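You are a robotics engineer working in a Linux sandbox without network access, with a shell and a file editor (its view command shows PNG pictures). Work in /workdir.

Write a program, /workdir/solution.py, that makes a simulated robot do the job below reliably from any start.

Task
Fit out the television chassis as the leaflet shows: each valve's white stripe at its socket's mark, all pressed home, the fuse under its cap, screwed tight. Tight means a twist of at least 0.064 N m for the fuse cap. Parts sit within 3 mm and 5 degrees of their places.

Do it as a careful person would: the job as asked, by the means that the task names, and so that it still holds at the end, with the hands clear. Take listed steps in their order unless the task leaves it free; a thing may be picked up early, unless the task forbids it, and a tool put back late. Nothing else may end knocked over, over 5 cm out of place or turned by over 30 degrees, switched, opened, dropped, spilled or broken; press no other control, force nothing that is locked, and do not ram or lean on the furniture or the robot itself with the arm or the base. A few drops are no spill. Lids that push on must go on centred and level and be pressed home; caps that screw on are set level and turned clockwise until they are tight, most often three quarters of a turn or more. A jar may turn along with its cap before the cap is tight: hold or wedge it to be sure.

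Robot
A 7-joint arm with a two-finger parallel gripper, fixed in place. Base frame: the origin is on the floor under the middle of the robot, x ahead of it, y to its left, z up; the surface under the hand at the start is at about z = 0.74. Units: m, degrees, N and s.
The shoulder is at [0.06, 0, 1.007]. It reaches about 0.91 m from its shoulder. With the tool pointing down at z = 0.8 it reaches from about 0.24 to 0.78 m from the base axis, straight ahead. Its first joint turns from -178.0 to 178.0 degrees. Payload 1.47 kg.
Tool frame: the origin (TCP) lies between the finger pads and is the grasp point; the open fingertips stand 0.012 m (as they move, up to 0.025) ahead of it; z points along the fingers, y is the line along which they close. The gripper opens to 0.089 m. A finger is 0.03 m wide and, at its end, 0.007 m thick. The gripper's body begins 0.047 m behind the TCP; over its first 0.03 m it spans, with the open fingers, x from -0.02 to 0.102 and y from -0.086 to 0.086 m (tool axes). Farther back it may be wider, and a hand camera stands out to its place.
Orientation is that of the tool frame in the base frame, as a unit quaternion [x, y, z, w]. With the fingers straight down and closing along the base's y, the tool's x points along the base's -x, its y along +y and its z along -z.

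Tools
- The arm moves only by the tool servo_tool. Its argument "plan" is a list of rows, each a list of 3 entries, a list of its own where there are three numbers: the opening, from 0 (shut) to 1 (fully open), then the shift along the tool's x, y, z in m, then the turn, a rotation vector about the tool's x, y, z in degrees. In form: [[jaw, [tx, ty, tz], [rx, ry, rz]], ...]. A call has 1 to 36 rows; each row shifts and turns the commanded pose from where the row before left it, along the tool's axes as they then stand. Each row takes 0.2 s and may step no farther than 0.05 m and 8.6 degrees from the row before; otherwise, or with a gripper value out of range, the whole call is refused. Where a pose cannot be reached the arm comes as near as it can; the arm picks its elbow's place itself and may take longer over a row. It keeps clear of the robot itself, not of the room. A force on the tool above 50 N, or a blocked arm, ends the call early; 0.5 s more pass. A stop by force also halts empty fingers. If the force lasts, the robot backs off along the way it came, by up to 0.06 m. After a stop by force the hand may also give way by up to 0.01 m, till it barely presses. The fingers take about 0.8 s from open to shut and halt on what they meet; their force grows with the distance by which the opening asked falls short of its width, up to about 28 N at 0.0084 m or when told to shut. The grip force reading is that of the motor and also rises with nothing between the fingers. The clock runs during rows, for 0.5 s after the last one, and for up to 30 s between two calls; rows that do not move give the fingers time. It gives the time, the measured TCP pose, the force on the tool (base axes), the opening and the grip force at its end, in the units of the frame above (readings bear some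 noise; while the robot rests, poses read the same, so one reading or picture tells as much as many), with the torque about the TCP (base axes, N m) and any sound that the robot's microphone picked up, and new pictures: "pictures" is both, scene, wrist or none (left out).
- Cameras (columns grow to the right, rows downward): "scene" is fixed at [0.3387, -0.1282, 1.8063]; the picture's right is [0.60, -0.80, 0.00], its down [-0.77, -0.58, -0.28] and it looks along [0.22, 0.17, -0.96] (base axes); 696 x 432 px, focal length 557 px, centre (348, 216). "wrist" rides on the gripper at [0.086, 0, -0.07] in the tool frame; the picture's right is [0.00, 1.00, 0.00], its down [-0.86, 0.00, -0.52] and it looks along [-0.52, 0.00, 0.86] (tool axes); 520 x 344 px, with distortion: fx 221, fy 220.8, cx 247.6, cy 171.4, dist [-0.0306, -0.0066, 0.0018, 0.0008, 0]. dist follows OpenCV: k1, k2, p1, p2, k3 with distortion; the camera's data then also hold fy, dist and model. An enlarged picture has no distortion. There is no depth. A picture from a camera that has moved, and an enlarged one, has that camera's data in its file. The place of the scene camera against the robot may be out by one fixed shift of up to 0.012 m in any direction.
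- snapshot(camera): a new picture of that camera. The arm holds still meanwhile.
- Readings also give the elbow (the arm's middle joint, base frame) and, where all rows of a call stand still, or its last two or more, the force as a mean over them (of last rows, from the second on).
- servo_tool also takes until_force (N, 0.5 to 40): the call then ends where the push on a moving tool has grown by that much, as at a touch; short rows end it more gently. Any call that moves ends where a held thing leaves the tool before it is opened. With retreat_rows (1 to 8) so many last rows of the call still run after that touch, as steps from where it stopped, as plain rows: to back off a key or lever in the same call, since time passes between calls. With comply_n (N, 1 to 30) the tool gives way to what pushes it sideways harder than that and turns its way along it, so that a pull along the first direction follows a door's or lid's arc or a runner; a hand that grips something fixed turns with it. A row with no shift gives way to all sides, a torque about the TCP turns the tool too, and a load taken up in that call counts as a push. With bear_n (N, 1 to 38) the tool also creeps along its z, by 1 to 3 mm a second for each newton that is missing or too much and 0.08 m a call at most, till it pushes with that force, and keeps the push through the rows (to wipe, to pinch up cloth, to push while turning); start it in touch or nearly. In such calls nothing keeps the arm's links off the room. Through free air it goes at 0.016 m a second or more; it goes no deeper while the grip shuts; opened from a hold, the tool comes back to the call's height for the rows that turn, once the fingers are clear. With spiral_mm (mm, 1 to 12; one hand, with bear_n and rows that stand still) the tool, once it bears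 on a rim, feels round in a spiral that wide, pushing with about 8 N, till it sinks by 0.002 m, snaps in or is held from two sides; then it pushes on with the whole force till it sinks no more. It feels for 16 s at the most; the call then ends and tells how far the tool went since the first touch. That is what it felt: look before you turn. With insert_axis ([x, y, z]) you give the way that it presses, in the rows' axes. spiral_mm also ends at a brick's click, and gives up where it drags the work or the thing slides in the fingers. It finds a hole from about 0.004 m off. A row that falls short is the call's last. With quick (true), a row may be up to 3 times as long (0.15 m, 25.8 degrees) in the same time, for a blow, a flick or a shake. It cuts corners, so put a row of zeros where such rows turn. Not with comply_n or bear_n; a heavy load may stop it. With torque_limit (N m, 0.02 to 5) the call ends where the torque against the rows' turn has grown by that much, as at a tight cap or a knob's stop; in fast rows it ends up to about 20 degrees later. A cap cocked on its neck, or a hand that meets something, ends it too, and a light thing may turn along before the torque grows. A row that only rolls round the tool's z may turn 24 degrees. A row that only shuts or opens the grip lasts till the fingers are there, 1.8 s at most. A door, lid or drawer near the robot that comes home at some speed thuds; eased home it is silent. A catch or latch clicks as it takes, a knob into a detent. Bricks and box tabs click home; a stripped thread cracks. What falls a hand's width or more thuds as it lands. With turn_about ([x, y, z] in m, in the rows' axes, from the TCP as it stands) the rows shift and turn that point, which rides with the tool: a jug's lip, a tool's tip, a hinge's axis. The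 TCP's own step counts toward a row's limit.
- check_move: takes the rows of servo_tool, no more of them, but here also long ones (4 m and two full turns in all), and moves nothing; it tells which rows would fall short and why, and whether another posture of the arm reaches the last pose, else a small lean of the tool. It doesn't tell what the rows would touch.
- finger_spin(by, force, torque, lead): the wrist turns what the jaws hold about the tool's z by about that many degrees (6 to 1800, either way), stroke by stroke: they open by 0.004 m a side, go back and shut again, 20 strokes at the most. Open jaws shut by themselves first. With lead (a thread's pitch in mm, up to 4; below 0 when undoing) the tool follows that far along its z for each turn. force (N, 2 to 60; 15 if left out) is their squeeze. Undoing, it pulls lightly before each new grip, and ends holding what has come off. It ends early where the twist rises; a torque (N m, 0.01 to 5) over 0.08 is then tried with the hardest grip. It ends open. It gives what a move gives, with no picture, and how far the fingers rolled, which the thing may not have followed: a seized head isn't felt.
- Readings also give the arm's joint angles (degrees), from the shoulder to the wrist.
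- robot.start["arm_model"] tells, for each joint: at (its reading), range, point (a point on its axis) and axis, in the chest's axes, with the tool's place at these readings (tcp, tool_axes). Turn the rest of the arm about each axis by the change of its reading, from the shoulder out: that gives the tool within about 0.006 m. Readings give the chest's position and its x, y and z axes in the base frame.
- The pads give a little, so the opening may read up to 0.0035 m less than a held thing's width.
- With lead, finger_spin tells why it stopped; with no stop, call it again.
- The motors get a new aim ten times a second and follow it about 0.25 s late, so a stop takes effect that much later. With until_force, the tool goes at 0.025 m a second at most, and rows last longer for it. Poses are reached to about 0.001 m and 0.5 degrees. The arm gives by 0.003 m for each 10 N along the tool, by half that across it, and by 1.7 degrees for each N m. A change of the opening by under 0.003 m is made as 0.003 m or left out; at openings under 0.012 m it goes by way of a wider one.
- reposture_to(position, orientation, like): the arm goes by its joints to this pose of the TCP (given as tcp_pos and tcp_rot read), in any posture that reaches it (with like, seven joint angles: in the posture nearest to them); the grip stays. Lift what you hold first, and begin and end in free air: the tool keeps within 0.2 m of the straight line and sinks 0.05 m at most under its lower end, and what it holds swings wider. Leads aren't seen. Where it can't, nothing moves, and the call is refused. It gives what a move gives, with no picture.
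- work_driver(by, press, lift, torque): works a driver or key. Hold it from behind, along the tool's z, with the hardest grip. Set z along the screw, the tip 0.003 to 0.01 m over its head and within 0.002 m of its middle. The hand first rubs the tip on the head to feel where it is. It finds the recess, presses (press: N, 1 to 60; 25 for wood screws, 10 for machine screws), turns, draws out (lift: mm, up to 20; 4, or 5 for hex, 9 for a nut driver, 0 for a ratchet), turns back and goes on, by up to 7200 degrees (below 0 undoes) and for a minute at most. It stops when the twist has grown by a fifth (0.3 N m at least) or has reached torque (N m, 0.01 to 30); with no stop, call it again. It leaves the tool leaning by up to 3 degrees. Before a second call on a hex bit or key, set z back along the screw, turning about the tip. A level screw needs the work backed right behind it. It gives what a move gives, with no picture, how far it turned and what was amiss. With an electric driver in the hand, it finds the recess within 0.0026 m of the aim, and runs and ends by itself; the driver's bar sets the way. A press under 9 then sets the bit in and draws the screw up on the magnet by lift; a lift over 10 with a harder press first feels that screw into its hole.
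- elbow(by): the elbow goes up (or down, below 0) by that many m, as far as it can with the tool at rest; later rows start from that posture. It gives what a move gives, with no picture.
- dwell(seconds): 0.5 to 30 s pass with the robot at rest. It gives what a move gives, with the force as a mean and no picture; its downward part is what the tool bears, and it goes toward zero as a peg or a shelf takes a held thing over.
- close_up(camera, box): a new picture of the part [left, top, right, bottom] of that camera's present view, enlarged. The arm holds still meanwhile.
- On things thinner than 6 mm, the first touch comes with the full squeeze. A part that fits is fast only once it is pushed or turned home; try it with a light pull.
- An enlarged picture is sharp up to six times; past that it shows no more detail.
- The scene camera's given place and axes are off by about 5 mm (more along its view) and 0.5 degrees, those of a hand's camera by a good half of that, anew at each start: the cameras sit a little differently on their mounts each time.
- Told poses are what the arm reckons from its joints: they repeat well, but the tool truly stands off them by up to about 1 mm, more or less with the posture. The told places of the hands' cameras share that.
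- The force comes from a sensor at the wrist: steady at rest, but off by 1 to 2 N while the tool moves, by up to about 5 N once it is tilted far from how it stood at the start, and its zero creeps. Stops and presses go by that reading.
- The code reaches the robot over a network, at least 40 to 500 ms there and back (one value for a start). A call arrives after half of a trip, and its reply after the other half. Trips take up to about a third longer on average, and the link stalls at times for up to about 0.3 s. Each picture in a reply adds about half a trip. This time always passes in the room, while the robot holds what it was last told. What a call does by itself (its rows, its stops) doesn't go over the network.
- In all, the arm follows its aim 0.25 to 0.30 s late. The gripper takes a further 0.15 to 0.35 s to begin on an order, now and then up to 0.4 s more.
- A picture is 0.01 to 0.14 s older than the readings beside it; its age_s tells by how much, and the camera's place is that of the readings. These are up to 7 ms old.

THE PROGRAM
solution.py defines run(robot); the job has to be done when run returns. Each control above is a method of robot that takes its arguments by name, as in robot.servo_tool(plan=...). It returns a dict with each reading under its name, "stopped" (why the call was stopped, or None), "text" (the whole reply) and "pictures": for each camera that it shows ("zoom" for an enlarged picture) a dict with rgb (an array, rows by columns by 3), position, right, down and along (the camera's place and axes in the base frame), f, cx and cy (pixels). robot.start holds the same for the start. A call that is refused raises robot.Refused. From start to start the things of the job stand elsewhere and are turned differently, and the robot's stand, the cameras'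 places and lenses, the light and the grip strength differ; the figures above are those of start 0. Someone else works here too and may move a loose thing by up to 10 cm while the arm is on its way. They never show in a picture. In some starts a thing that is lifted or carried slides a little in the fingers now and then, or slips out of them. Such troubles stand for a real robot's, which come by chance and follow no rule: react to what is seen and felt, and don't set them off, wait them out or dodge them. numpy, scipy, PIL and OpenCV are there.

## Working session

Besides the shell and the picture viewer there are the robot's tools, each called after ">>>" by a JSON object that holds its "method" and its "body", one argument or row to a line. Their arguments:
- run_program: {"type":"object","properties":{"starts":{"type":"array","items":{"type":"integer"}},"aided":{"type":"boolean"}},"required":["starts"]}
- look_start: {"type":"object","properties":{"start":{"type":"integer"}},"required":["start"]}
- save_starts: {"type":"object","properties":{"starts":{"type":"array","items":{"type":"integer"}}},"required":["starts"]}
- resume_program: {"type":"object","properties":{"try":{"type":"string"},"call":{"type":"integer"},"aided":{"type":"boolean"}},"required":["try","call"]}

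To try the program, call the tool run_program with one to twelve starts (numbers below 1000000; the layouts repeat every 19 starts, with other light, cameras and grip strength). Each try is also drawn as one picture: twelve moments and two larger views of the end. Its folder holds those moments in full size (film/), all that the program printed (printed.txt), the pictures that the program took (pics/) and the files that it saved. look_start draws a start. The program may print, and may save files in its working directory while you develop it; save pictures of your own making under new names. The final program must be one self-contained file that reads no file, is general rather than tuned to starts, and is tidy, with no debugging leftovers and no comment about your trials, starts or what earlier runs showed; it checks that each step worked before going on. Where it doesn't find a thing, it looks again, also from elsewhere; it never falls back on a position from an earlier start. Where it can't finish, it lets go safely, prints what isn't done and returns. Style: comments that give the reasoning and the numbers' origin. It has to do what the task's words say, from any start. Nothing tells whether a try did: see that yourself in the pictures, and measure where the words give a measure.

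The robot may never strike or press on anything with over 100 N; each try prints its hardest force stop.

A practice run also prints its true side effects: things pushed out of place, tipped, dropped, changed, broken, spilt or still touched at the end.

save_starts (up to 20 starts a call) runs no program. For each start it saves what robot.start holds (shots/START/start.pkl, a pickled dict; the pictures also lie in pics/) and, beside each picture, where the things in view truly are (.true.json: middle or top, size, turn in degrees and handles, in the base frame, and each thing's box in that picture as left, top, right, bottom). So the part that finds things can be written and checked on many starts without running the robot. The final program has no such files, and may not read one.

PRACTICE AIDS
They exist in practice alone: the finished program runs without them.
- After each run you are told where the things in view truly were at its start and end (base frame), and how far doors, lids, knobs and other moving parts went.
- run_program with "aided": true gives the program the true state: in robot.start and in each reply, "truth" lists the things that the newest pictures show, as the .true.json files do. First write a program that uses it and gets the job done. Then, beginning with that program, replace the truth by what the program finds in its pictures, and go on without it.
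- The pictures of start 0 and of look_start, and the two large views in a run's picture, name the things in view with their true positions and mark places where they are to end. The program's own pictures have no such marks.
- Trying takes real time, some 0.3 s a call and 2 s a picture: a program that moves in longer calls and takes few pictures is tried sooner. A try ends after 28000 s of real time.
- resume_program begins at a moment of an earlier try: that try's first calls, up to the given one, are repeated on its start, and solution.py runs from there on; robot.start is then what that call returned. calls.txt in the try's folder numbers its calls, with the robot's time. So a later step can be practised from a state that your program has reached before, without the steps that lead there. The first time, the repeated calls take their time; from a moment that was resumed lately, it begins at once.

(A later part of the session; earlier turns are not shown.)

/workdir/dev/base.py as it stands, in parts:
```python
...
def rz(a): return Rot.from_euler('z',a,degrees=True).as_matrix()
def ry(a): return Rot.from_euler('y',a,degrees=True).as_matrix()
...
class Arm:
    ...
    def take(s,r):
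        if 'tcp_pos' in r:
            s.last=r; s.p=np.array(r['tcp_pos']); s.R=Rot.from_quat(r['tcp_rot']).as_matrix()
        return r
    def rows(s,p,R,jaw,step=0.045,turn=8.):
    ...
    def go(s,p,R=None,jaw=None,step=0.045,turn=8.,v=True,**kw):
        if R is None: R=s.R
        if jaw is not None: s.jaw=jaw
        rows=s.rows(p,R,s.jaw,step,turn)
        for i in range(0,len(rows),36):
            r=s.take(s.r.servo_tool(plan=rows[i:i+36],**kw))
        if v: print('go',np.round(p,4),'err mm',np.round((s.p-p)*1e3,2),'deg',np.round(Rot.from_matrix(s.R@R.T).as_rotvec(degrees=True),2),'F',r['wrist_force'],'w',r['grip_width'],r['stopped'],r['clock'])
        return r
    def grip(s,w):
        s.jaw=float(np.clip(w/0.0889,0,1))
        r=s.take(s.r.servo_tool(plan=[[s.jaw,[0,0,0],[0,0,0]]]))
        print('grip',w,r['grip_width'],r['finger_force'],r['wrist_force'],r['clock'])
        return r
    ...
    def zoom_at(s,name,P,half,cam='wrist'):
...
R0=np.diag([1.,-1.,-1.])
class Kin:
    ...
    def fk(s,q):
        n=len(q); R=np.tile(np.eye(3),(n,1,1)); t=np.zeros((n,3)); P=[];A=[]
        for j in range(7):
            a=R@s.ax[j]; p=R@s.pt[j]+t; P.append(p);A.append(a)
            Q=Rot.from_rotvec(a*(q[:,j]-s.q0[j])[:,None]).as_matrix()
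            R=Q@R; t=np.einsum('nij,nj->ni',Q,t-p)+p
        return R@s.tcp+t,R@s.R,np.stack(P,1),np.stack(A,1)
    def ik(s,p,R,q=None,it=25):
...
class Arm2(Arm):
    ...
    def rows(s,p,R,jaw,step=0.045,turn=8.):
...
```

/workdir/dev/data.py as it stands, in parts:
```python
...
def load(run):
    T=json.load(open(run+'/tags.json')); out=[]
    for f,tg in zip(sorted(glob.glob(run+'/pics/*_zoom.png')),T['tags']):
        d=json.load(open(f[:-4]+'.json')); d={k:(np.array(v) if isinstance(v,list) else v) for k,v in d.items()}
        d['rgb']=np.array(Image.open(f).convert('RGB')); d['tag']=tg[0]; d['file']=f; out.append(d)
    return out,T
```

View /workdir/dev/m.png

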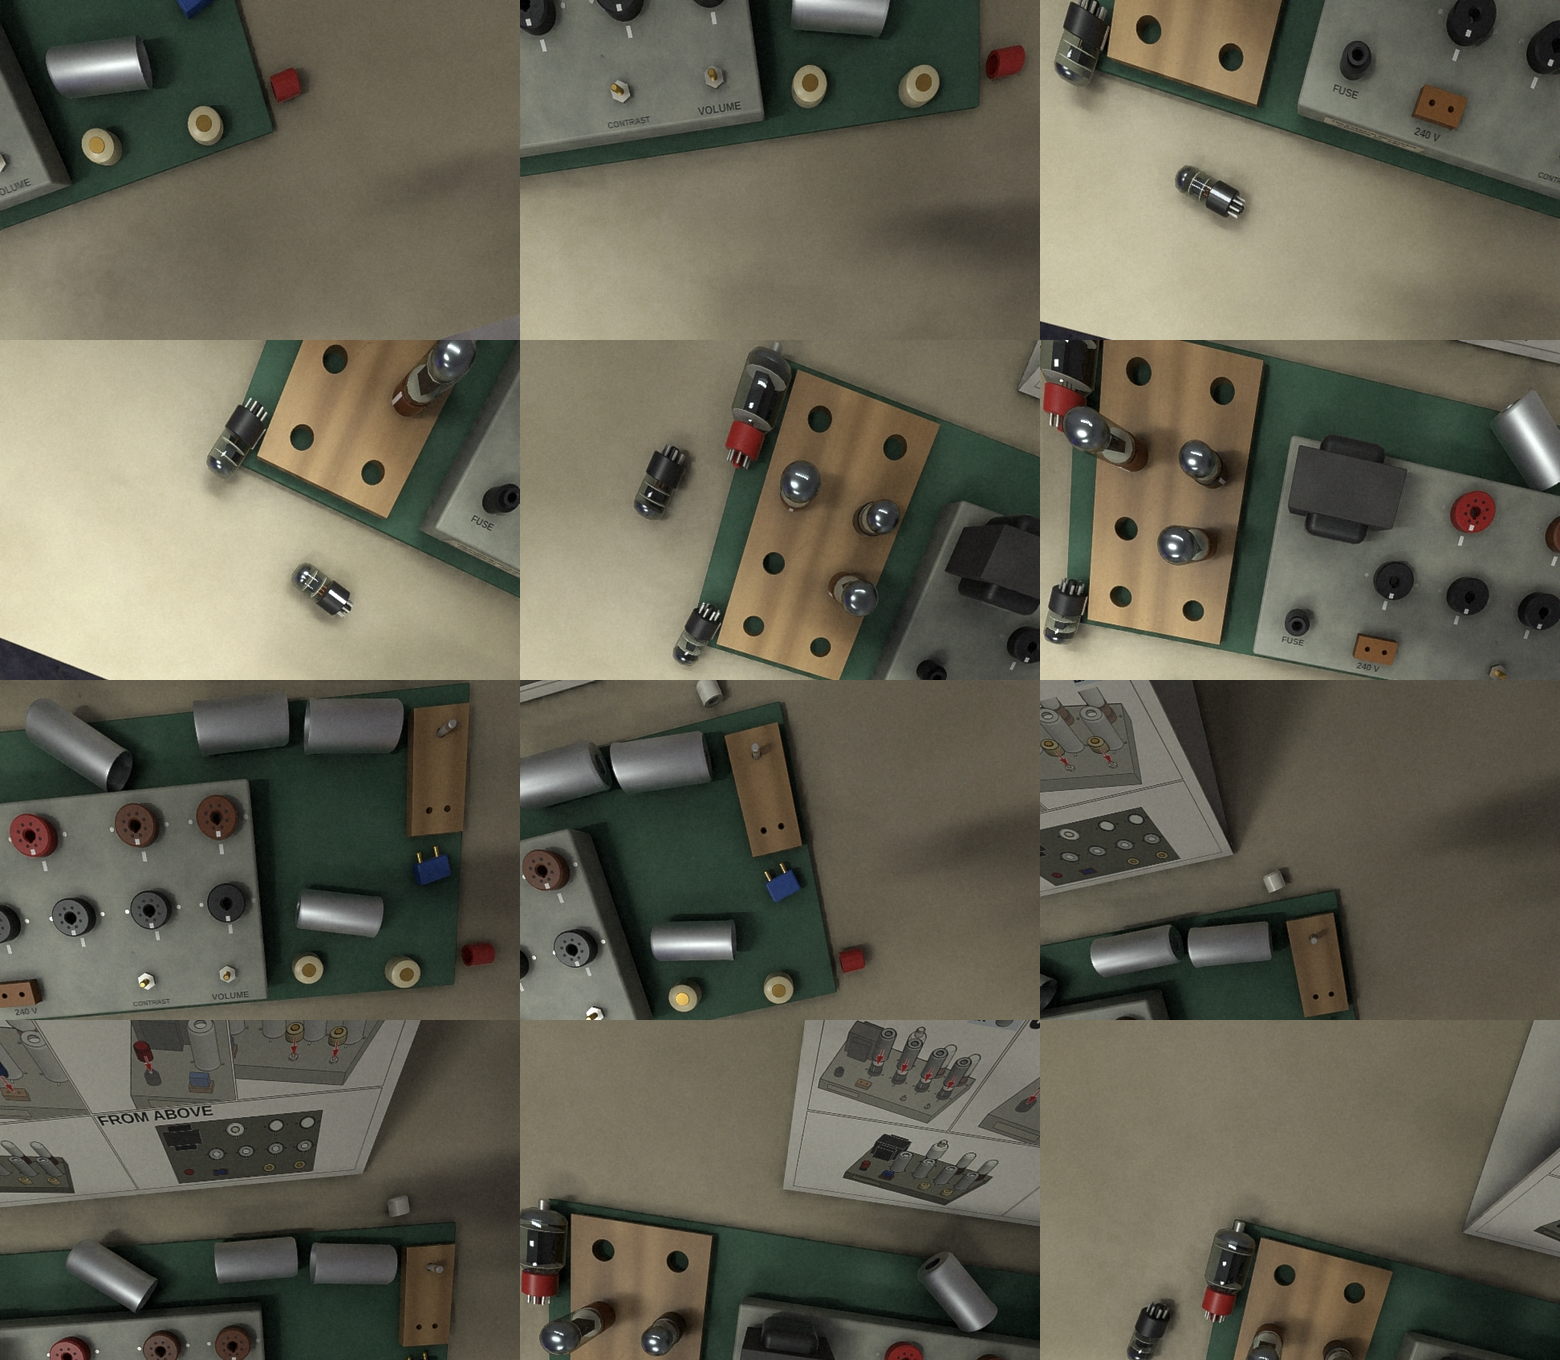

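```bash
cd /workdir; cat > dev/e8.py <<'E'
def run(robot):
    a=Arm2(robot); t=time.time(); log=[]
    def rec(tag,r):
        log.append((tag,a.cp.copy(),a.cR.copy(),a.p.copy(),a.R.copy(),r['wrist_force'],r['ft_torque'],r['joint angles'],r['stopped']))
    Z=[[0,[0,0,0],[0,0,0]]]
    def jump(p,R):
        try: a.jump(p,R)
        except robot.Refused as x: print('refused',p); a.go(p,R,v=False)
    for k,(P,R) in enumerate([((0.40,0.1,0.74),R0),((0.58,-0.42,0.74),rz(-20)@R0),((0.58,0.55,0.74),rz(45)@ry(-40)@R0),((0.42,0.25,0.74),rz(120)@ry(-25)@R0)]):
        P=np.array(P); tip=0.025*R[:,2]; T=P-tip+[0,0,0.016*abs(R[2,0])]
        jump(T+[0,0,0.25],R); a.grip(0); a.go(T+[0,0,0.01],v=False); r=a.take(robot.servo_tool(plan=Z*2)); rec('zero',r)
        for d in [(0,0,0),(0,0,-3),(0,0,-6),(0,0,-9),(0,0,-12),(-3,0,-12),(-6,0,-12),(-3,0,-12),(0,0,-12),(3,0,-12),(0,0,-12),(0,4,-12),(0,0,-12),(0,-4,-12),(0,0,-12),(0,0,-8),(0,0,-4),(0,0,4)]:
            r=a.go(T+np.array(d)/1e3,v=False); 
            if r['stopped']: print(r['stopped']); a.cp=a.p.copy(); break
            r=a.take(robot.servo_tool(plan=Z*2)); rec('load',r)
        a.go(T+[0,0,0.25],R,v=False)
    pickle.dump((log,robot.start),open('log.pkl','wb'))
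    print(time.time()-t)
E
cat dev/base.py dev/e8.py > solution.py
```

```text
(no output)
```

>>> {"method": "run_program", "body": {
  "starts": [1]
}}

```text
start 1: the program ran to its end; ended at 162 s after 164 calls; force stops 0; side effects: none; picture: runs/013_start1/film.png
truly, at the start (base frame, m): short valve middle [0.496, 0.31, 0.783], turned -90.0 degrees; short valve middle [0.56, 0.38, 0.783], turned -90.0 degrees; short valve middle [0.624, 0.31, 0.783], turned -30.0 degrees; short valve middle [0.496, 0.38, 0.783], turned -90.0 degrees; tall valve middle [0.56, 0.31, 0.794], turned -140.0 degrees; tall valve middle [0.594, 0.436, 0.792], turned -20.0 degrees; fat valve middle [0.665, 0.462, 0.759], turned 89.0 degrees; screening can middle [0.512, -0.32, 0.763], turned -142.0 degrees; screening can middle [0.597, -0.195, 0.767], turned 167.0 degrees; screening can middle [0.632, -0.137, 0.784], turned -90.0 degrees; screening can middle [0.697, -0.137, 0.784], turned -90.0 degrees; valve top cap middle [0.705, -0.181, 0.756], turned -139.0 degrees; round knob middle [0.634, -0.308, 0.749], turned -85.0 degrees; round knob middle [0.514, -0.135, 0.757], turned 95.0 degrees; voltage selector middle [0.451, -0.121, 0.753], turned -152.0 degrees; fuse cap middle [0.47, -0.321, 0.751], turned -5.0 degrees
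truly, at the end (base frame, m): short valve middle [0.496, 0.31, 0.783], turned -90.0 degrees; short valve middle [0.56, 0.38, 0.783], turned -90.0 degrees; short valve middle [0.624, 0.31, 0.783], turned -30.0 degrees; short valve middle [0.496, 0.38, 0.783], turned -90.0 degrees; tall valve middle [0.56, 0.31, 0.794], turned -140.0 degrees; tall valve middle [0.594, 0.436, 0.792], turned -20.0 degrees; fat valve middle [0.665, 0.462, 0.759], turned 89.0 degrees; screening can middle [0.512, -0.32, 0.763], turned -142.0 degrees; screening can middle [0.597, -0.195, 0.767], turned 167.0 degrees; screening can middle [0.632, -0.137, 0.784], turned -90.0 degrees; screening can middle [0.697, -0.137, 0.784], turned -90.0 degrees; valve top cap middle [0.705, -0.181, 0.756], turned -139.0 degrees; round knob middle [0.634, -0.308, 0.749], turned -85.0 degrees; round knob middle [0.514, -0.135, 0.757], turned 95.0 degrees; voltage selector middle [0.451, -0.121, 0.753], turned -152.0 degrees; fuse cap middle [0.47, -0.321, 0.751], turned -5.0 degrees
jump [ 16. -24.   0. 132.   0.  72.  16.] [3.70540274e-16] [15.3, -24.1, 1.1, 132.4, 0.2, 71.6, 16.2] [-0.1  0.3  0.1] 3.1
grip 0 0.0 22.5 [0.1, 0.1, 0.0] 4.9
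jump [-39.  50.   0.  35.   0.  95. -19.] [4.63047779e-16] [-38.5, 50.3, -1.0, 34.5, 0.8, 95.3, -19.4] [0.8 0.6 0.2] 44.0
grip 0 0.0 22.7 [0.2, -0.2, 0.2] 45.6
jump [47. 28.  0. 89. -3. 24.  4.] [5.06608689e-16] [47.1, 27.8, -0.5, 88.5, -2.6, 23.7, 3.8] [0.16 0.36 0.06] 84.2
grip 0 0.0 22.6 [-0.4, 0.1, 0.3] 85.0
jump [  21.   -6.    0.  117.   26.   75. -107.] [1.89300578e-16] [23.3, -6.2, -2.2, 117.4, 25.3, 74.3, -107.0] [-0.18 -0.25 -0.52] 125.3
grip 0 0.0 22.7 [-0.1, 0.8, 0.2] 126.0
70.68882989883423
```

```bash
cd /workdir; cat > /tmp/c.py <<'E'
import sys; sys.path.insert(0,'dev')
from base import *
np.set_printoptions(suppress=True,linewidth=170,precision=2)
log,st=pickle.load(open('runs/013_start1/log.pkl','rb')); k=Kin(st)
A=[];b=[]
for tag,cp,cR,p,R,F,T,q,s in log:
    F=np.array(F);T=np.array(T)
    if tag=='zero': F0,T0=F,T; print('--',q); continue
    pp,RR,P,Ax=k.fk(np.radians([q])); J=np.concatenate([np.cross(Ax,pp[:,None]-P),Ax],2)[0].T
    tau=J.T@np.r_[F-F0,T-T0]
    d=np.r_[p-cp,Rot.from_matrix(R@cR.T).as_rotvec()]
    # joint deflection with J3 ignored
    J6=np.delete(J,2,1); dq=np.linalg.solve(J6,d)
    print((d[:3]*1e3),np.degrees(d[3:]),F-F0,'tau',np.delete(tau,2),'dq',np.degrees(dq))
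    w=np.array([1,1,1,.25,.25,.25])
    A.append(w[:,None]*J*tau); b.append(w*d)
A=np.concatenate(A);b=np.concatenate(b)
from scipy.optimize import nnls
c,r=nnls(A,b); print(np.degrees(c)*100,np.std(A@c-b)*1e3,np.std(b)*1e3)
E
python3 /tmp/c.py | awk 'NR<20 || NR%2==0 || NR>75'
```

```text
-- [14.4, 1.7, 2.0, 153.1, -0.7, 25.2, 17.1]
[-0.4 -0.1  0.2] [ 0.    0.11 -0.  ] [ 0.   0.1 -0.2] tau [ 0.03  0.07  0.04 -0.    0.01 -0.  ] dq [-0.   -0.06 -0.01  0.1   0.18 -0.09]
[ 0.  -0.1  2.8] [0. 0. 0.] [-2.6 -0.9  7.3] tau [-0.04 -1.8  -0.48 -0.    0.24 -0.01] dq [-0.   -0.57 -0.    0.07  0.58 -0.07]
[ 0.  -0.1  5.7] [-0.    0.11 -0.  ] [-5.9 -1.7 15.5] tau [ 0.01 -3.81 -0.91  0.01  0.53 -0.  ] dq [ 0.01 -1.13 -0.1   0.23  1.34 -0.21]
[ 0.1 -0.1  8.7] [0. 0. 0.] [-8.9 -2.7 23.4] tau [-0.03 -5.77 -1.39  0.01  0.79 -0.  ] dq [ 0.02 -1.76 -0.04  0.22  1.8  -0.19]
[ 0.1 -0.1 11.7] [0. 0. 0.] [-11.9  -3.5  31. ] tau [-0.01 -7.62 -1.78  0.02  1.07  0.01] dq [ 0.04 -2.37 -0.04  0.3   2.41 -0.24]
[ 3.  -0.1 11.7] [ 0.   -0.11  0.  ] [-6.1 -4.7 28.3] tau [-0.94 -7.88 -3.73 -0.12  0.06 -0.05] dq [-0.09 -2.   -0.51  0.19  2.4  -0.28]
[ 5.9 -0.1 11.8] [ 0.11 -0.23  0.  ] [-0.3 -3.9 25. ] tau [-1.23 -8.14 -5.92 -0.14 -1.17 -0.07] dq [-0.24 -1.68 -0.93  0.37  2.36 -0.6 ]
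[ 3.  -0.1 11.7] [ 0.    0.11 -0.  ] [-5.6 -4.6 28. ] tau [-0.94 -7.82 -3.85 -0.12  0.02 -0.06] dq [-0.1  -1.93 -0.7   0.36  2.73 -0.44]
[ 0.1 -0.1 11.7] [-0.    0.11 -0.  ] [-11.4  -3.4  31. ] tau [-0.02 -7.65 -1.97  0.01  1.04 -0.  ] dq [ 0.03 -2.33 -0.14  0.38  2.58 -0.33]
[-2.8 -0.1 11.7] [-0.11  0.23 -0.  ] [-17.7  -2.3  34. ] tau [ 0.94 -7.49  0.06  0.14  2.05  0.05] dq [ 0.18 -2.68  0.29  0.21  2.64 -0.01]
[ 0.1 -0.1 11.7] [ 0.11 -0.11  0.  ] [-12.1  -3.4  31. ] tau [ 0.07 -7.61 -1.72 -0.01  1.08 -0.02] dq [ 0.02 -2.42  0.08  0.49  2.2  -0.43]
[ 0.2 -3.9 11.7] [-0.34 -0.   -0.23] [-10.5 -11.8  31.5] tau [-2.87 -7.66 -1.42 -0.39  1.36 -0.1 ] dq [-0.47 -2.47  0.06 -0.45  2.51  0.15]
[ 0.2  0.1 11.7] [0. 0. 0.] [-12.   -3.9  31. ] tau [-0.14 -7.69 -1.78  0.01  1.05  0.01] dq [ 0.08 -2.34 -0.08  0.35  2.41 -0.26]
[ 0.2  3.9 11.7] [ 0.34 -0.    0.11] [-11.4   4.4  29.3] tau [ 2.52 -7.69 -2.83  0.4   0.43  0.12] dq [ 0.58 -2.22 -0.21  1.11  2.33 -0.56]
[ 0.2 -0.1 11.7] [0. 0. 0.] [-12.1  -3.4  30.9] tau [ 0.06 -7.62 -1.74 -0.    1.06 -0.01] dq [ 0.03 -2.35 -0.07  0.29  2.41 -0.24]
[ 0.2 -0.1  7.7] [0. 0. 0.] [-8.  -2.3 20.8] tau [ 0.03 -5.14 -1.23  0.01  0.69 -0.01] dq [ 0.01 -1.54 -0.06  0.19  1.59 -0.16]
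[ 0.2 -0.1  3.7] [0. 0. 0.] [-4.  -1.  10.3] tau [ 0.06 -2.54 -0.6   0.01  0.35 -0.  ] dq [-0.01 -0.73 -0.04  0.09  0.77 -0.09]
[-0.1 -0.3 -0.2] [0. 0. 0.] [ 0.3  0.1 -0.4] tau [-0.01  0.12 -0.    0.01  0.    0.01] dq [-0.04  0.01  0.04 -0.   -0.05 -0.04]
-- [-38.0, 52.2, -1.4, 71.1, 1.3, 56.7, -19.4]
[ 0.1 -0.5  3.2] [0. 0. 0.] [-2.1  1.1  4.6] tau [-0.31 -2.46 -0.92 -0.02  0.28  0.  ] dq [-0.03 -0.21 -0.18 -0.01  0.39 -0.02]
[ 0.3 -0.6  9.2] [-0.13 -0.09 -0.  ] [-4.3  2.7 12.4] tau [-0.4  -6.85 -2.88 -0.09  0.51  0.  ] dq [-0.01 -0.87 -0.   -0.08  0.71  0.03]
[ 3.3 -0.7 12.2] [-0.02 -0.11  0.  ] [-2.7  3.9 15.6] tau [ 0.84 -9.02 -4.26  0.24  0.26  0.05] dq [ 0.1  -0.53 -1.16  0.03  1.59  0.11]
[ 3.  -0.5 12.4] [-0.02 -0.11  0.11] [-2.8  3.9 15.6] tau [ 0.81 -8.98 -4.23  0.24  0.23  0.04] dq [ 0.1  -0.66 -0.96  0.03  1.52 -0.01]
[-1.1 -1.3 12.3] [ 0.06  0.34 -0.11] [-9.4  5.3 18.1] tau [-1.23 -9.1  -2.86 -0.37  1.69  0.03] dq [-0.11 -0.9  -0.6  -0.24  1.79  0.15]
[ 1.7 -5.  12.5] [-0.62 -0.24  0.  ] [-1.1 -3.2 13.1] tau [-2.1  -8.91 -5.58 -0.57 -1.21 -0.03] dq [-0.16 -0.65 -0.87 -0.45  0.95  0.11]
[ 2.2  2.5 12.4] [0.49 0.14 0.  ] [-5.9  8.5 17.7] tau [ 1.88 -9.01 -3.    0.49  1.52  0.07] dq [ 0.19 -0.77 -0.88  0.31  2.08  0.02]
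[ 2.1 -1.5  8.5] [-0.02 -0.11  0.  ] [-1.3  0.5  9.6] tau [-0.31 -5.95 -3.22 -0.07 -0.27  0.02] dq [-0.02 -0.29 -0.95  0.04  1.13 -0.03]
[-0.2  0.2  0. ] [0. 0. 0.] [ 0.  -0.3 -0.2] tau [-0.17  0.11  0.03  0.   -0.01  0.01] dq [ 0.   -0.07  0.12 -0.   -0.05  0.  ]
[ 0.06 -0.04  0.16] [0. 0. 0.] [0.  0.1 0.2] tau [ 0.05 -0.15 -0.11 -0.01 -0.04  0.  ] dq [-0.7  -0.02 -0.08 -5.36  0.06  4.8 ]
[0.26 0.26 5.76] [ 0.09 -0.12 -0.07] [-1.4 -2.3  5.6] tau [-0.43 -3.46 -1.62  0.07 -0.78 -0.01] dq [ 1.25 -0.71  0.45  9.4   0.2  -8.39]
[ 0.96  1.06 11.56] [ 0.33 -0.41 -0.04] [-4.1 -4.4 12.4] tau [-0.06 -7.63 -3.53  0.08 -1.77  0.01] dq [ 0.43 -1.3   0.56  2.94  0.25 -2.67]
[ 6.06  0.56 11.26] [ 0.61 -0.88 -0.32] [ 3.2 -1.3  9.5] tau [-2.42 -7.34 -4.92  0.48 -2.25 -0.03] dq [ 0.1  -0.67 -0.18  2.74 -0.14 -2.56]
[ 0.26  0.96 11.16] [ 0.43 -0.38 -0.  ] [-5.1 -5.2 12.8] tau [ 0.08 -7.63 -3.26  0.1  -1.91  0.  ] dq [ 0.11 -1.33  0.7   0.36  0.06 -0.36]
[ 1.96  2.06 11.06] [ 0.67 -0.67  0.03] [-1.3 -2.  10.6] tau [-0.34 -7.33 -4.18  0.19 -2.19 -0.  ] dq [ 0.04 -0.92  0.24  0.33 -0.26 -0.38]
[ 2.36  3.16 10.86] [ 0.82 -0.66  0.02] [-0.2  0.1 10.2] tau [ 0.14 -7.62 -4.87  0.14 -2.43  0.01] dq [ 0.01 -0.71 -0.07  0.03 -0.27 -0.01]
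[ 1.36  1.26 10.66] [ 0.63 -0.57  0.05] [-2.6 -2.4 10.4] tau [ 0.15 -6.88 -3.63  0.12 -2.13  0.01] dq [-0.03 -1.03  0.46 -0.05 -0.29 -0.06]
[0.86 0.96 2.36] [ 0.15 -0.1   0.07] [0.8 1.1 2.6] tau [ 0.07 -2.31 -1.77  0.07 -0.81  0.02] dq [-0.08 -0.12 -0.15 -0.31  0.07  0.22]
-- [23.2, 16.3, 1.5, 132.1, 38.9, 40.8, -127.3]
[0.32 0.25 2.48] [0.06 0.1  0.01] [-2.7 -1.2  7.4] tau [ 0.2  -2.39 -0.59  0.08  0.64  0.05] dq [-0.09 -0.28 -0.11 -0.26  0.44  0.29]
[0.32 0.25 8.38] [0. 0. 0.] [-8.3 -3.8 21.8] tau [ 0.59 -6.98 -1.56  0.21  1.95  0.13] dq [-0.15 -1.23  0.06 -0.9   0.97  1.05]
[ 3.12  0.25 11.38] [ 0.01 -0.42 -0.02] [-6.6 -4.6 26.7] tau [-0.08 -9.38 -3.62  0.25  1.38  0.1 ] dq [-0.25 -1.55 -0.1  -1.22  0.98  1.27]
[ 2.62  0.45 11.48] [-0.08 -0.08 -0.11] [-7.7 -4.5 27.2] tau [ 0.2  -9.34 -3.32  0.27  1.57  0.13] dq [-0.29 -1.5  -0.24 -1.54  1.32  1.74]
[-2.98  0.55 11.48] [-0.1   0.45  0.2 ] [-15.5  -5.   31.7] tau [ 1.85 -9.32 -0.73  0.33  3.76  0.26] dq [-0.09 -1.88  0.32 -1.46  1.72  1.7 ]
[ 0.22 -3.25 11.28] [-0.57  0.23 -0.16] [-13.3 -11.8  31.4] tau [-1.16 -9.07 -0.22 -0.36  2.78  0.25] dq [-0.51 -1.82  0.19 -2.2   1.53  2.23]
[ 0.32  4.65 11.38] [0.44 0.   0.16] [-10.8   1.6  27.4] tau [ 3.12 -9.31 -3.17  0.94  2.85  0.17] dq [ 0.18 -1.41 -0.23 -0.5   1.37  0.99]
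[0.32 0.65 7.38] [0. 0. 0.] [-7.8 -3.5 19.6] tau [ 0.57 -6.19 -1.24  0.18  1.82  0.12] dq [-0.08 -1.06  0.01 -0.78  0.86  0.96]
[ 0.12 -0.45 -0.42] [ 0.1  -0.06 -0.02] [-0.1  0.   0. ] tau [ 0.02  0.03  0.06 -0.    0.03  0.01] dq [-0.07  0.03  0.07  0.2  -0.1  -0.28]
[ 12.97  10.89   0.     0.     0.    22.91 268.01] 1.817633673283025 3.8223453939682317
```

```bash
cd /workdir; cat > /tmp/c.py <<'E'
import sys; sys.path.insert(0,'dev')
from base import *
from scipy.optimize import nnls
np.set_printoptions(suppress=True,linewidth=170,precision=2)
log,st=pickle.load(open('runs/013_start1/log.pkl','rb')); k=Kin(st)
A=[];b=[];G=[];g=-1;Fs=[];Ts=[];rs=[]
for tag,cp,cR,p,R,F,T,q,s in log:
    F=np.array(F);T=np.array(T)
    if tag=='zero': F0,T0=F,T; g+=1; continue
    pp,RR,P,Ax=k.fk(np.radians([q])); J=np.cross(Ax,pp[:,None]-P)[0].T
    A.append(J*(J.T@(F-F0))); b.append((p-cp)); G.append(g); Fs.append(F-F0); Ts.append(T-T0); rs.append(Rot.from_matrix(R@cR.T).as_rotvec(degrees=True))
A=np.array(A);b=np.array(b);G=np.array(G);Fs=np.array(Fs);Ts=np.array(Ts);rs=np.array(rs)
c,r=nnls(A.reshape(-1,7),b.ravel()); print(c*1e3,np.std(A@c-b)*1e3,np.std(b)*1e3)
for g in range(4):
    m=G==g; C=np.linalg.lstsq(Fs[m],b[m]*1e3,rcond=None)[0].T; print(g,'res',np.std(Fs[m]@C.T-b[m]*1e3),'model res',np.std((A@c-b)[m])*1e3); print(C)
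    print(np.c_[Ts[m],rs[m]][[4,6,9,11,13]])
E
python3 /tmp/c.py
```

```text
[      0.36       2.13       0.72       0.        15.67       1.23 7593401.62] 1.9908795970067892 4.73436348596548
0 res 0.17656725614590746 model res 3.1870431768762453
[[0.63 0.07 0.25]
 [0.1  0.49 0.09]
 [0.26 0.08 0.49]]
[[-0.08  0.33 -0.01  0.    0.    0.  ]
 [-0.08  0.4   0.07  0.11 -0.23  0.  ]
 [-0.05  0.24 -0.05 -0.11  0.23 -0.  ]
 [-0.27  0.28  0.09 -0.34 -0.   -0.23]
 [ 0.12  0.32 -0.12  0.34 -0.    0.11]]
1 res 0.2705654982515777 model res 1.2911947917601916
[[ 0.79  0.22  0.28]
 [ 0.26  0.76 -0.17]
 [ 0.28 -0.28  0.91]]
[[ 0.2   0.19 -0.03  0.11 -0.02  0.  ]
 [ 0.15  0.09 -0.05 -0.33 -0.52 -0.  ]
 [ 0.23  0.4  -0.03  0.06  0.34 -0.11]
 [ 0.05  0.13  0.03 -0.62 -0.24  0.  ]
 [ 0.31  0.34 -0.07  0.49  0.14  0.  ]]
2 res 0.32526157664541006 model res 0.8891436579068805
[[ 0.91 -0.34  0.26]
 [-0.3   0.82  0.28]
 [ 0.24  0.32  1.13]]
[[-0.11  0.08 -0.03  0.33 -0.41 -0.04]
 [-0.01 -0.1  -0.03  0.61 -0.88 -0.32]
 [-0.05  0.07 -0.02  0.58 -0.31  0.18]
 [-0.12  0.04 -0.03  0.46 -0.59 -0.17]
 [ 0.15 -0.1  -0.03  1.01 -0.69  0.18]]
3 res 0.3092204848215891 model res 1.3294422173998954
[[ 0.81 -0.06  0.32]
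 [-0.08  0.62  0.09]
 [ 0.28  0.11  0.52]]
[[-0.22  0.26 -0.06  0.    0.    0.  ]
 [-0.13  0.05  0.01  0.11 -0.71 -0.15]
 [-0.24  0.39 -0.07 -0.1   0.45  0.2 ]
 [-0.42  0.31 -0.06 -0.57  0.23 -0.16]
 [-0.05  0.26 -0.07  0.44  0.    0.16]]
```

```bash
cd /workdir
cat > dev/e9.py <<'E'
def run(robot):
    a=Arm2(robot); t=time.time()
    Z=lambda n:[[a.jaw,[0,0,0],[0,0,0]]]*n
    def show(tag,r):
        print(tag,'p %.1f %.1f %.1f'%tuple(a.p*1e3),np.round(Rot.from_matrix(a.R@a.RR.T).as_rotvec(degrees=True),1),r['wrist_force'],r['ft_torque'],r['grip_width'],r.get('heard') or '')
    def jump(p,R):
        q,e=a.k.ik(np.array(p,float),R); a.RR=R
        try:
            a.take(robot.reposture_to(position=list(map(float,p)),orientation=Rot.from_matrix(R).as_quat().tolist(),like=np.degrees(q[0]).tolist())); a.cp,a.cR=np.array(p,float),R
        except robot.Refused: print('refused',p,e,np.degrees(q).round(),a.last['joint angles']); a.go(p,R,v=False)
    def grip(w):
        a.jaw=float(np.clip(w/.0889,0,1)); return a.take(robot.servo_tool(plan=Z(1)))
    def step(p,R):
        return a.take(robot.servo_tool(plan=a.rows(p,R,a.jaw)+Z(2)))
    def press(fmax,df=3.):
        F0=np.array(a.last['mean force']); R=a.RR; Q=rz(np.degrees(np.arctan2(a.p[1],a.p[0]-.06)))
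        C=Q@np.array([[.6,0,.32],[0,.8,0],[.32,0,.65]])@Q.T*1e-3; F=np.zeros(3)
        for i in range(30):
            if F[2]<1: d=np.array([0,0,-.0012])+C@(F*[1,1,0])*.7
            else: d=-C@np.array([-F[0]*.8,-F[1]*.8,df])
            r=step(a.cp+d,Rot.from_rotvec(.7*Rot.from_matrix(R@a.R.T).as_rotvec()).as_matrix()@a.cR); F=np.array(r['mean force'])-F0; show('  s',r)
            if F[2]>fmax: break
        for i in range(2):
            r=step(a.cp+C@(F*.8),R); F=np.array(r['mean force'])-F0
        show(' off',r)
    def move(name,src,dst,zg,zt,dia,R=R0,R2=R0,bear=25,off=(0,0),h=.93):
        print('==',name)
        src=np.array(src,float); dst=np.array(dst,float)+off
        grip(dia+.016)
        jump([*src,.89],R); a.go([*src,zg],v=False); a.take(robot.servo_tool(plan=Z(1))); show('grip',grip(0))
        a.go([*src,.89],v=False); a.go([*(src*.9),.95],v=False); jump([*dst,.95],R2); a.go([*dst,zt],v=False); show('over',a.take(robot.servo_tool(plan=Z(2))))
        press(bear)
        show('open',grip(dia+.014)); a.go([*dst,.96],R2,v=False)
        R=ry(-50)@R0; P=np.array([*dst,.82]); jump(P-(R@[-.284,0,.959])*.3-R@[.086,0,-.07],R); a.zoom_at(name,P,.07)
        jump([.5,0,1.0],R0)
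    tr=robot.start['truth']
    if any(x['name']=='fat valve' and x['tilt']==0 for x in tr):
        move('fat',(.688,.33),(.632,.035),.762+.050,.7975+.050+.014,.038,R=rz(25)@R0,R2=rz(25)@R0,bear=28)
        move('top',(.708,-.243),(.632,.035),.748+.027,.7975+.086+.027+.002,.018,bear=20)
    else:
        move('v0',(.496,.31),(.564,-.067),.762+.036,.7975+.036+.014,.027,bear=28)
        move('v4',(.496,.38),(.564,-.001),.762+.036,.7975+.036+.014,.027,R2=rz(6)@R0,bear=28)
        move('v8',(.56,.38),(.564,.067),.762+.036,.7975+.036+.014,.027,R2=rz(20)@R0,bear=22)
    print(time.time()-t)
E
cat dev/base.py dev/e9.py > solution.py
```

```text
(no output)
```

>>> {"method": "run_program", "body": {
  "starts": [1,16],
  "aided": true
}}

```text
start 1: the program ran to its end; ended at 145 s after 112 calls; force stops 0; side effects: none; picture: runs/014_start1/film.png
truly, at the start (base frame, m): short valve middle [0.496, 0.31, 0.783], turned -90.0 degrees; short valve middle [0.56, 0.38, 0.783], turned -90.0 degrees; short valve middle [0.624, 0.31, 0.783], turned -30.0 degrees; short valve middle [0.496, 0.38, 0.783], turned -90.0 degrees; tall valve middle [0.56, 0.31, 0.794], turned -140.0 degrees; tall valve middle [0.594, 0.436, 0.792], turned -20.0 degrees; fat valve middle [0.665, 0.462, 0.759], turned 89.0 degrees; screening can middle [0.512, -0.32, 0.763], turned -142.0 degrees; screening can middle [0.597, -0.195, 0.767], turned 167.0 degrees; screening can middle [0.632, -0.137, 0.784], turned -90.0 degrees; screening can middle [0.697, -0.137, 0.784], turned -90.0 degrees; valve top cap middle [0.705, -0.181, 0.756], turned -139.0 degrees; round knob middle [0.634, -0.308, 0.749], turned -85.0 degrees; round knob middle [0.514, -0.135, 0.757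], turned 95.0 degrees; voltage selector middle [0.451, -0.121, 0.753], turned -152.0 degrees; fuse cap middle [0.47, -0.321, 0.751], turned -5.0 degrees
truly, at the end (base frame, m): short valve middle [0.564, -0.067, 0.818], turned -90.0 degrees; short valve middle [0.574, 0.07, 0.824], turned -72.0 degrees; short valve middle [0.624, 0.31, 0.783], turned -30.0 degrees; short valve middle [0.564, -0.001, 0.819], turned -84.0 degrees; tall valve middle [0.56, 0.31, 0.794], turned -140.0 degrees; tall valve middle [0.594, 0.436, 0.792], turned -20.0 degrees; fat valve middle [0.665, 0.462, 0.759], turned 89.0 degrees; screening can middle [0.513, -0.319, 0.763], turned -141.0 degrees; screening can middle [0.597, -0.195, 0.767], turned 169.0 degrees; screening can middle [0.632, -0.137, 0.784], turned -90.0 degrees; screening can middle [0.697, -0.137, 0.784], turned -90.0 degrees; valve top cap middle [0.705, -0.181, 0.756], turned -139.0 degrees; round knob middle [0.634, -0.308, 0.749], turned -85.0 degrees; round knob middle [0.514, -0.135, 0.757], turned 95.0 degrees; voltage selector middle [0.45, -0.121, 0.753], turned -153.0 degrees; fuse cap middle [0.47, -0.321, 0.751], turned -5.0 degrees
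, 0.0, 14.0] [-0.04, -0.17, 0.01] 0.0288 snap
  s p 563.8 -0.9 832.5 [ 0.2  0.  -0. ] [1.1, 0.3, 16.2] [-0.04, -0.13, 0.01] 0.0288 
  s p 563.8 -0.8 832.5 [-0.   0.1 -0. ] [-1.1, -1.2, 20.2] [0.09, -0.02, 0.02] 0.0288 
  s p 563.8 -0.8 832.5 [ 0.  0. -0.] [-0.5, -0.2, 23.0] [0.09, 0.05, 0.01] 0.0288 
  s p 563.6 -0.8 832.5 [-0.1 -0.3 -0. ] [1.6, -0.5, 25.0] [0.08, 0.01, 0.01] 0.0288 
  s p 563.6 -0.8 832.5 [-0.2 -0.5 -0. ] [-0.2, -0.4, 28.7] [0.05, 0.06, 0.0] 0.0288 
 off p 564.0 -0.8 832.5 [-0.1  0.1 -0. ] [-2.7, 0.1, 1.4] [-0.01, -0.04, 0.02] 0.0288 
open p 565.1 -1.0 832.1 [-0.1  0.2 -0. ] [-0.2, 0.1, 0.3] [-0.02, -0.03, 0.01] 0.0408 
refused [ 0.39671789 -0.001       0.95932203] [2.43814137e-16] [[ -0. -58.   0. 185.   1.   2.  -1.]] [1.8, 6.9, -2.0, 109.9, 0.2, 63.3, -6.2]
== v8
grip p 560.8 379.6 799.0 [-0.3 -0.2 -0.1] [0.7, -1.5, 2.3] [-0.06, -0.03, 0.02] 0.0288 
over p 564.2 67.2 847.4 [-0.1 -0.  -0.2] [0.0, 0.0, 0.1] [0.01, -0.02, 0.02] 0.0288 
  s p 564.1 67.2 846.3 [-0.1 -0.  -0.2] [-0.2, 0.0, 0.1] [0.0, -0.04, 0.01] 0.0288 
  s p 564.0 67.1 845.1 [-0.1 -0.  -0.2] [-0.1, 0.0, 0.0] [0.01, -0.02, 0.02] 0.0288 
  s p 564.3 67.3 843.8 [-0.1  0.1  0.3] [-0.2, 0.0, -0.1] [0.0, -0.04, 0.02] 0.0288 
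  s p 564.7 67.0 843.7 [ 0.1 -0.1  0. ] [-0.2, -0.3, 2.1] [0.01, 0.0, 0.01] 0.0288 
  s p 564.8 67.0 843.1 [ 0.2 -0.3  0. ] [0.4, -0.4, 4.7] [-0.02, -0.05, 0.02] 0.0288 
  s p 564.8 66.9 843.1 [ 0.3 -0.2 -0.1] [1.6, 0.6, 6.0] [0.01, -0.1, 0.01] 0.0288 
  s p 565.1 67.2 842.8 [-0.1 -0.2  0.1] [1.4, 0.9, 7.0] [0.02, -0.09, 0.01] 0.0288 
  s p 565.2 67.6 841.1 [-0.1 -0.4  0. ] [2.4, 0.5, 6.9] [-0.01, -0.13, 0.01] 0.0288 
  s p 565.5 67.5 841.0 [ 0.1 -0.1  0. ] [2.1, 0.0, 8.1] [0.02, -0.11, 0.01] 0.0288 
  s p 566.3 67.6 840.1 [-0.2  0.2  0.1] [2.3, 0.6, 9.7] [0.02, -0.08, 0.0] 0.0288 
  s p 566.1 67.6 840.0 [-0.1 -0.  -0.5] [1.6, -0.1, 11.1] [-0.03, -0.07, 0.01] 0.0288 
  s p 566.4 67.4 840.0 [0.1 0.2 0. ] [0.1, -0.3, 15.0] [-0.01, 0.03, 0.0] 0.0288 
  s p 566.4 67.5 839.9 [0.1 0.2 0. ] [-0.9, -0.3, 16.7] [-0.03, 0.06, 0.0] 0.0288 
  s p 565.9 67.8 839.8 [-0.1 -0.7  0.1] [1.3, 0.7, 18.6] [0.0, 0.02, 0.0] 0.0288 
  s p 566.3 67.6 839.7 [ 0.2 -0.3  0.1] [0.1, 0.2, 21.6] [-0.03, 0.08, 0.01] 0.0288 
  s p 566.4 67.7 839.8 [ 0.1 -0.1  0.1] [0.3, 0.2, 24.3] [-0.02, 0.06, 0.0] 0.0288 
 off p 566.5 67.7 839.9 [0.  0.  0.1] [-0.4, -0.1, 2.8] [-0.02, 0.0, 0.01] 0.0288 
open p 566.9 67.7 839.0 [0.  0.  0.1] [-0.3, 0.2, 0.1] [-0.02, -0.04, 0.01] 0.0408 
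120.31402564048767

start 16: the program ran to its end; ended at 121 s after 76 calls; force stops 0; side effects: none; picture: runs/014_start16/film.png
truly, at the start (base frame, m): cartridge fuse middle [0.687, -0.31, 0.764], turned -90.0 degrees; short valve middle [0.358, 0.247, 0.754], turned 7.0 degrees; short valve middle [0.56, 0.33, 0.783], turned -90.0 degrees; short valve middle [0.624, 0.26, 0.783], turned -30.0 degrees; short valve middle [0.541, 0.387, 0.762], turned -66.0 degrees; tall valve middle [0.56, 0.26, 0.794], turned -140.0 degrees; tall valve middle [0.628, 0.408, 0.76], turned 151.0 degrees; fat valve middle [0.688, 0.33, 0.799], turned -90.0 degrees; screening can middle [0.519, -0.182, 0.767], turned 163.0 degrees; screening can middle [0.448, -0.332, 0.765], turned -180.0 degrees; screening can middle [0.632, -0.187, 0.784], turned -90.0 degrees; screening can middle [0.7, -0.055, 0.767], turned 112.0 degrees; valve top cap middle [0.708, -0.243, 0.756], turned -163.0 degrees; round knob middle [0.45, -0.197, 0.755], turned -147.0 degrees; round knob middle [0.62, -0.261, 0.757], turned -69.0 degrees; voltage selector middle [0.59, -0.327, 0.755], turned -144.0 degrees
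truly, at the end (base frame, m): short valve middle [0.358, 0.247, 0.754], turned 7.0 degrees; short valve middle [0.56, 0.33, 0.783], turned -90.0 degrees; short valve middle [0.624, 0.26, 0.783], turned -30.0 degrees; short valve middle [0.541, 0.387, 0.762], turned -66.0 degrees; tall valve middle [0.56, 0.26, 0.794], turned -140.0 degrees; tall valve middle [0.628, 0.409, 0.76], turned 151.0 degrees; fat valve middle [0.632, 0.035, 0.834], turned -90.0 degrees; screening can middle [0.519, -0.182, 0.767], turned 164.0 degrees; screening can middle [0.448, -0.332, 0.765], turned -180.0 degrees; screening can middle [0.632, -0.187, 0.784], turned -90.0 degrees; screening can middle [0.7, -0.055, 0.767], turned 115.0 degrees; valve top cap middle [0.633, 0.035, 0.882], turned -163.0 degrees; round knob middle [0.45, -0.197, 0.755], turned -147.0 degrees; round knob middle [0.62, -0.261, 0.757], turned -69.0 degrees; voltage selector middle [0.59, -0.327, 0.755], turned -144.0 degrees; fuse cap middle [0.521, -0.332, 0.759], turned 113.0 degrees
  0.1] [1.5, -0.3, 20.1] [-0.12, 0.06, -0.03] 0.0376 
  s p 632.2 35.2 847.2 [0.  0.  0.1] [0.5, -0.7, 21.3] [-0.06, 0.07, -0.01] 0.0376 
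  s p 632.2 35.2 847.1 [ 0.  -0.2  0.1] [0.4, 0.5, 24.0] [-0.08, 0.12, -0.02] 0.0376 
  s p 632.1 35.2 847.1 [ 0.2 -0.3  0.1] [1.8, 0.4, 25.9] [-0.02, 0.05, 0.01] 0.0376 
  s p 632.2 35.3 847.0 [-0.1 -0.2  0.1] [0.7, 0.1, 27.5] [0.08, 0.01, 0.0] 0.0376 
 off p 632.3 35.3 847.0 [-0.1 -0.1  0.1] [-2.3, 0.6, 3.7] [0.05, 0.01, -0.02] 0.0376 
open p 632.2 35.3 846.9 [-0.1 -0.2  0.1] [0.1, -0.1, 0.2] [0.02, 0.01, 0.0] 0.0524 
== top
grip p 707.8 -242.8 775.5 [0.1 0.1 0. ] [0.0, -0.1, -0.3] [0.03, 0.02, 0.0] 0.018 
over p 632.0 35.3 912.2 [0.2 0.3 0. ] [-0.1, -0.1, 0.2] [0.02, -0.01, 0.0] 0.018 
  s p 631.8 35.2 911.2 [-0.2 -0.1  0. ] [0.2, 0.0, 0.0] [0.01, 0.02, 0.0] 0.018 
  s p 632.0 35.1 910.0 [0.2 0.3 0. ] [-0.2, -0.2, 0.0] [0.04, -0.05, 0.0] 0.018 
  s p 631.8 35.1 909.2 [-0.2 -0.1  0. ] [0.0, -0.1, 0.0] [0.03, -0.01, 0.01] 0.018 
  s p 631.9 35.2 908.0 [-0.2 -0.1  0. ] [0.0, 0.1, -0.2] [0.0, 0.0, 0.0] 0.018 
  s p 632.0 34.9 906.5 [0.2 0.3 0. ] [-0.2, -0.2, -0.1] [0.05, -0.04, -0.01] 0.018 
  s p 631.8 34.9 905.7 [ 0.2 -0.5  0. ] [0.1, -0.3, 0.1] [0.06, 0.02, -0.01] 0.018 
  s p 631.8 35.2 904.6 [-0.2 -0.1  0. ] [0.2, -0.5, 0.0] [0.08, 0.01, -0.02] 0.018 
  s p 632.0 35.2 903.4 [0.1 0.3 0. ] [0.4, 0.0, 0.0] [0.0, -0.01, -0.01] 0.018 
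  s p 632.2 35.6 902.5 [-0.2 -0.2  0. ] [0.5, 0.2, 1.6] [0.0, 0.01, -0.01] 0.018 
  s p 631.9 35.5 902.4 [0.1 0.1 0. ] [0.5, -0.6, 3.6] [0.04, -0.02, -0.02] 0.018 
  s p 631.7 35.4 902.4 [ 0.2 -0.2  0. ] [0.7, 0.3, 5.8] [0.01, -0.03, -0.02] 0.018 
  s p 631.9 35.2 902.3 [ 0.2 -0.3  0. ] [-0.1, -0.1, 8.6] [0.07, -0.01, -0.02] 0.018 
  s p 631.5 35.6 901.3 [-0.1 -0.1  0. ] [1.0, -0.3, 9.4] [-0.01, 0.0, 0.0] 0.018 snap
  s p 631.5 35.4 901.3 [ 0.  -0.2  0. ] [1.0, 0.0, 10.4] [0.04, -0.05, 0.0] 0.018 
  s p 631.3 35.5 901.3 [ 0.  -0.3  0. ] [1.7, -0.3, 13.0] [-0.01, 0.04, 0.0] 0.018 
  s p 631.9 35.4 901.2 [ 0.  -0.1 -0.1] [0.8, 0.0, 15.6] [0.06, 0.0, 0.01] 0.018 
  s p 631.6 35.5 901.2 [-0.1 -0.2 -0.1] [1.8, -0.6, 16.7] [0.07, -0.02, 0.01] 0.018 
  s p 631.9 35.4 901.2 [-0.1 -0.3 -0.1] [1.1, -0.6, 19.3] [0.01, 0.0, 0.01] 0.018 
  s p 631.9 35.3 901.1 [-0.1 -0.3  0.3] [1.5, 0.2, 20.2] [0.02, -0.03, -0.02] 0.018 
 off p 632.6 35.5 901.0 [-0.1  0.  -0.1] [-2.1, -0.8, 3.6] [0.02, 0.01, 0.0] 0.018 
open p 633.3 36.1 899.9 [-0.1  0.  -0.1] [0.1, -0.2, 0.2] [0.03, 0.0, -0.01] 0.032 
93.85082578659058
```

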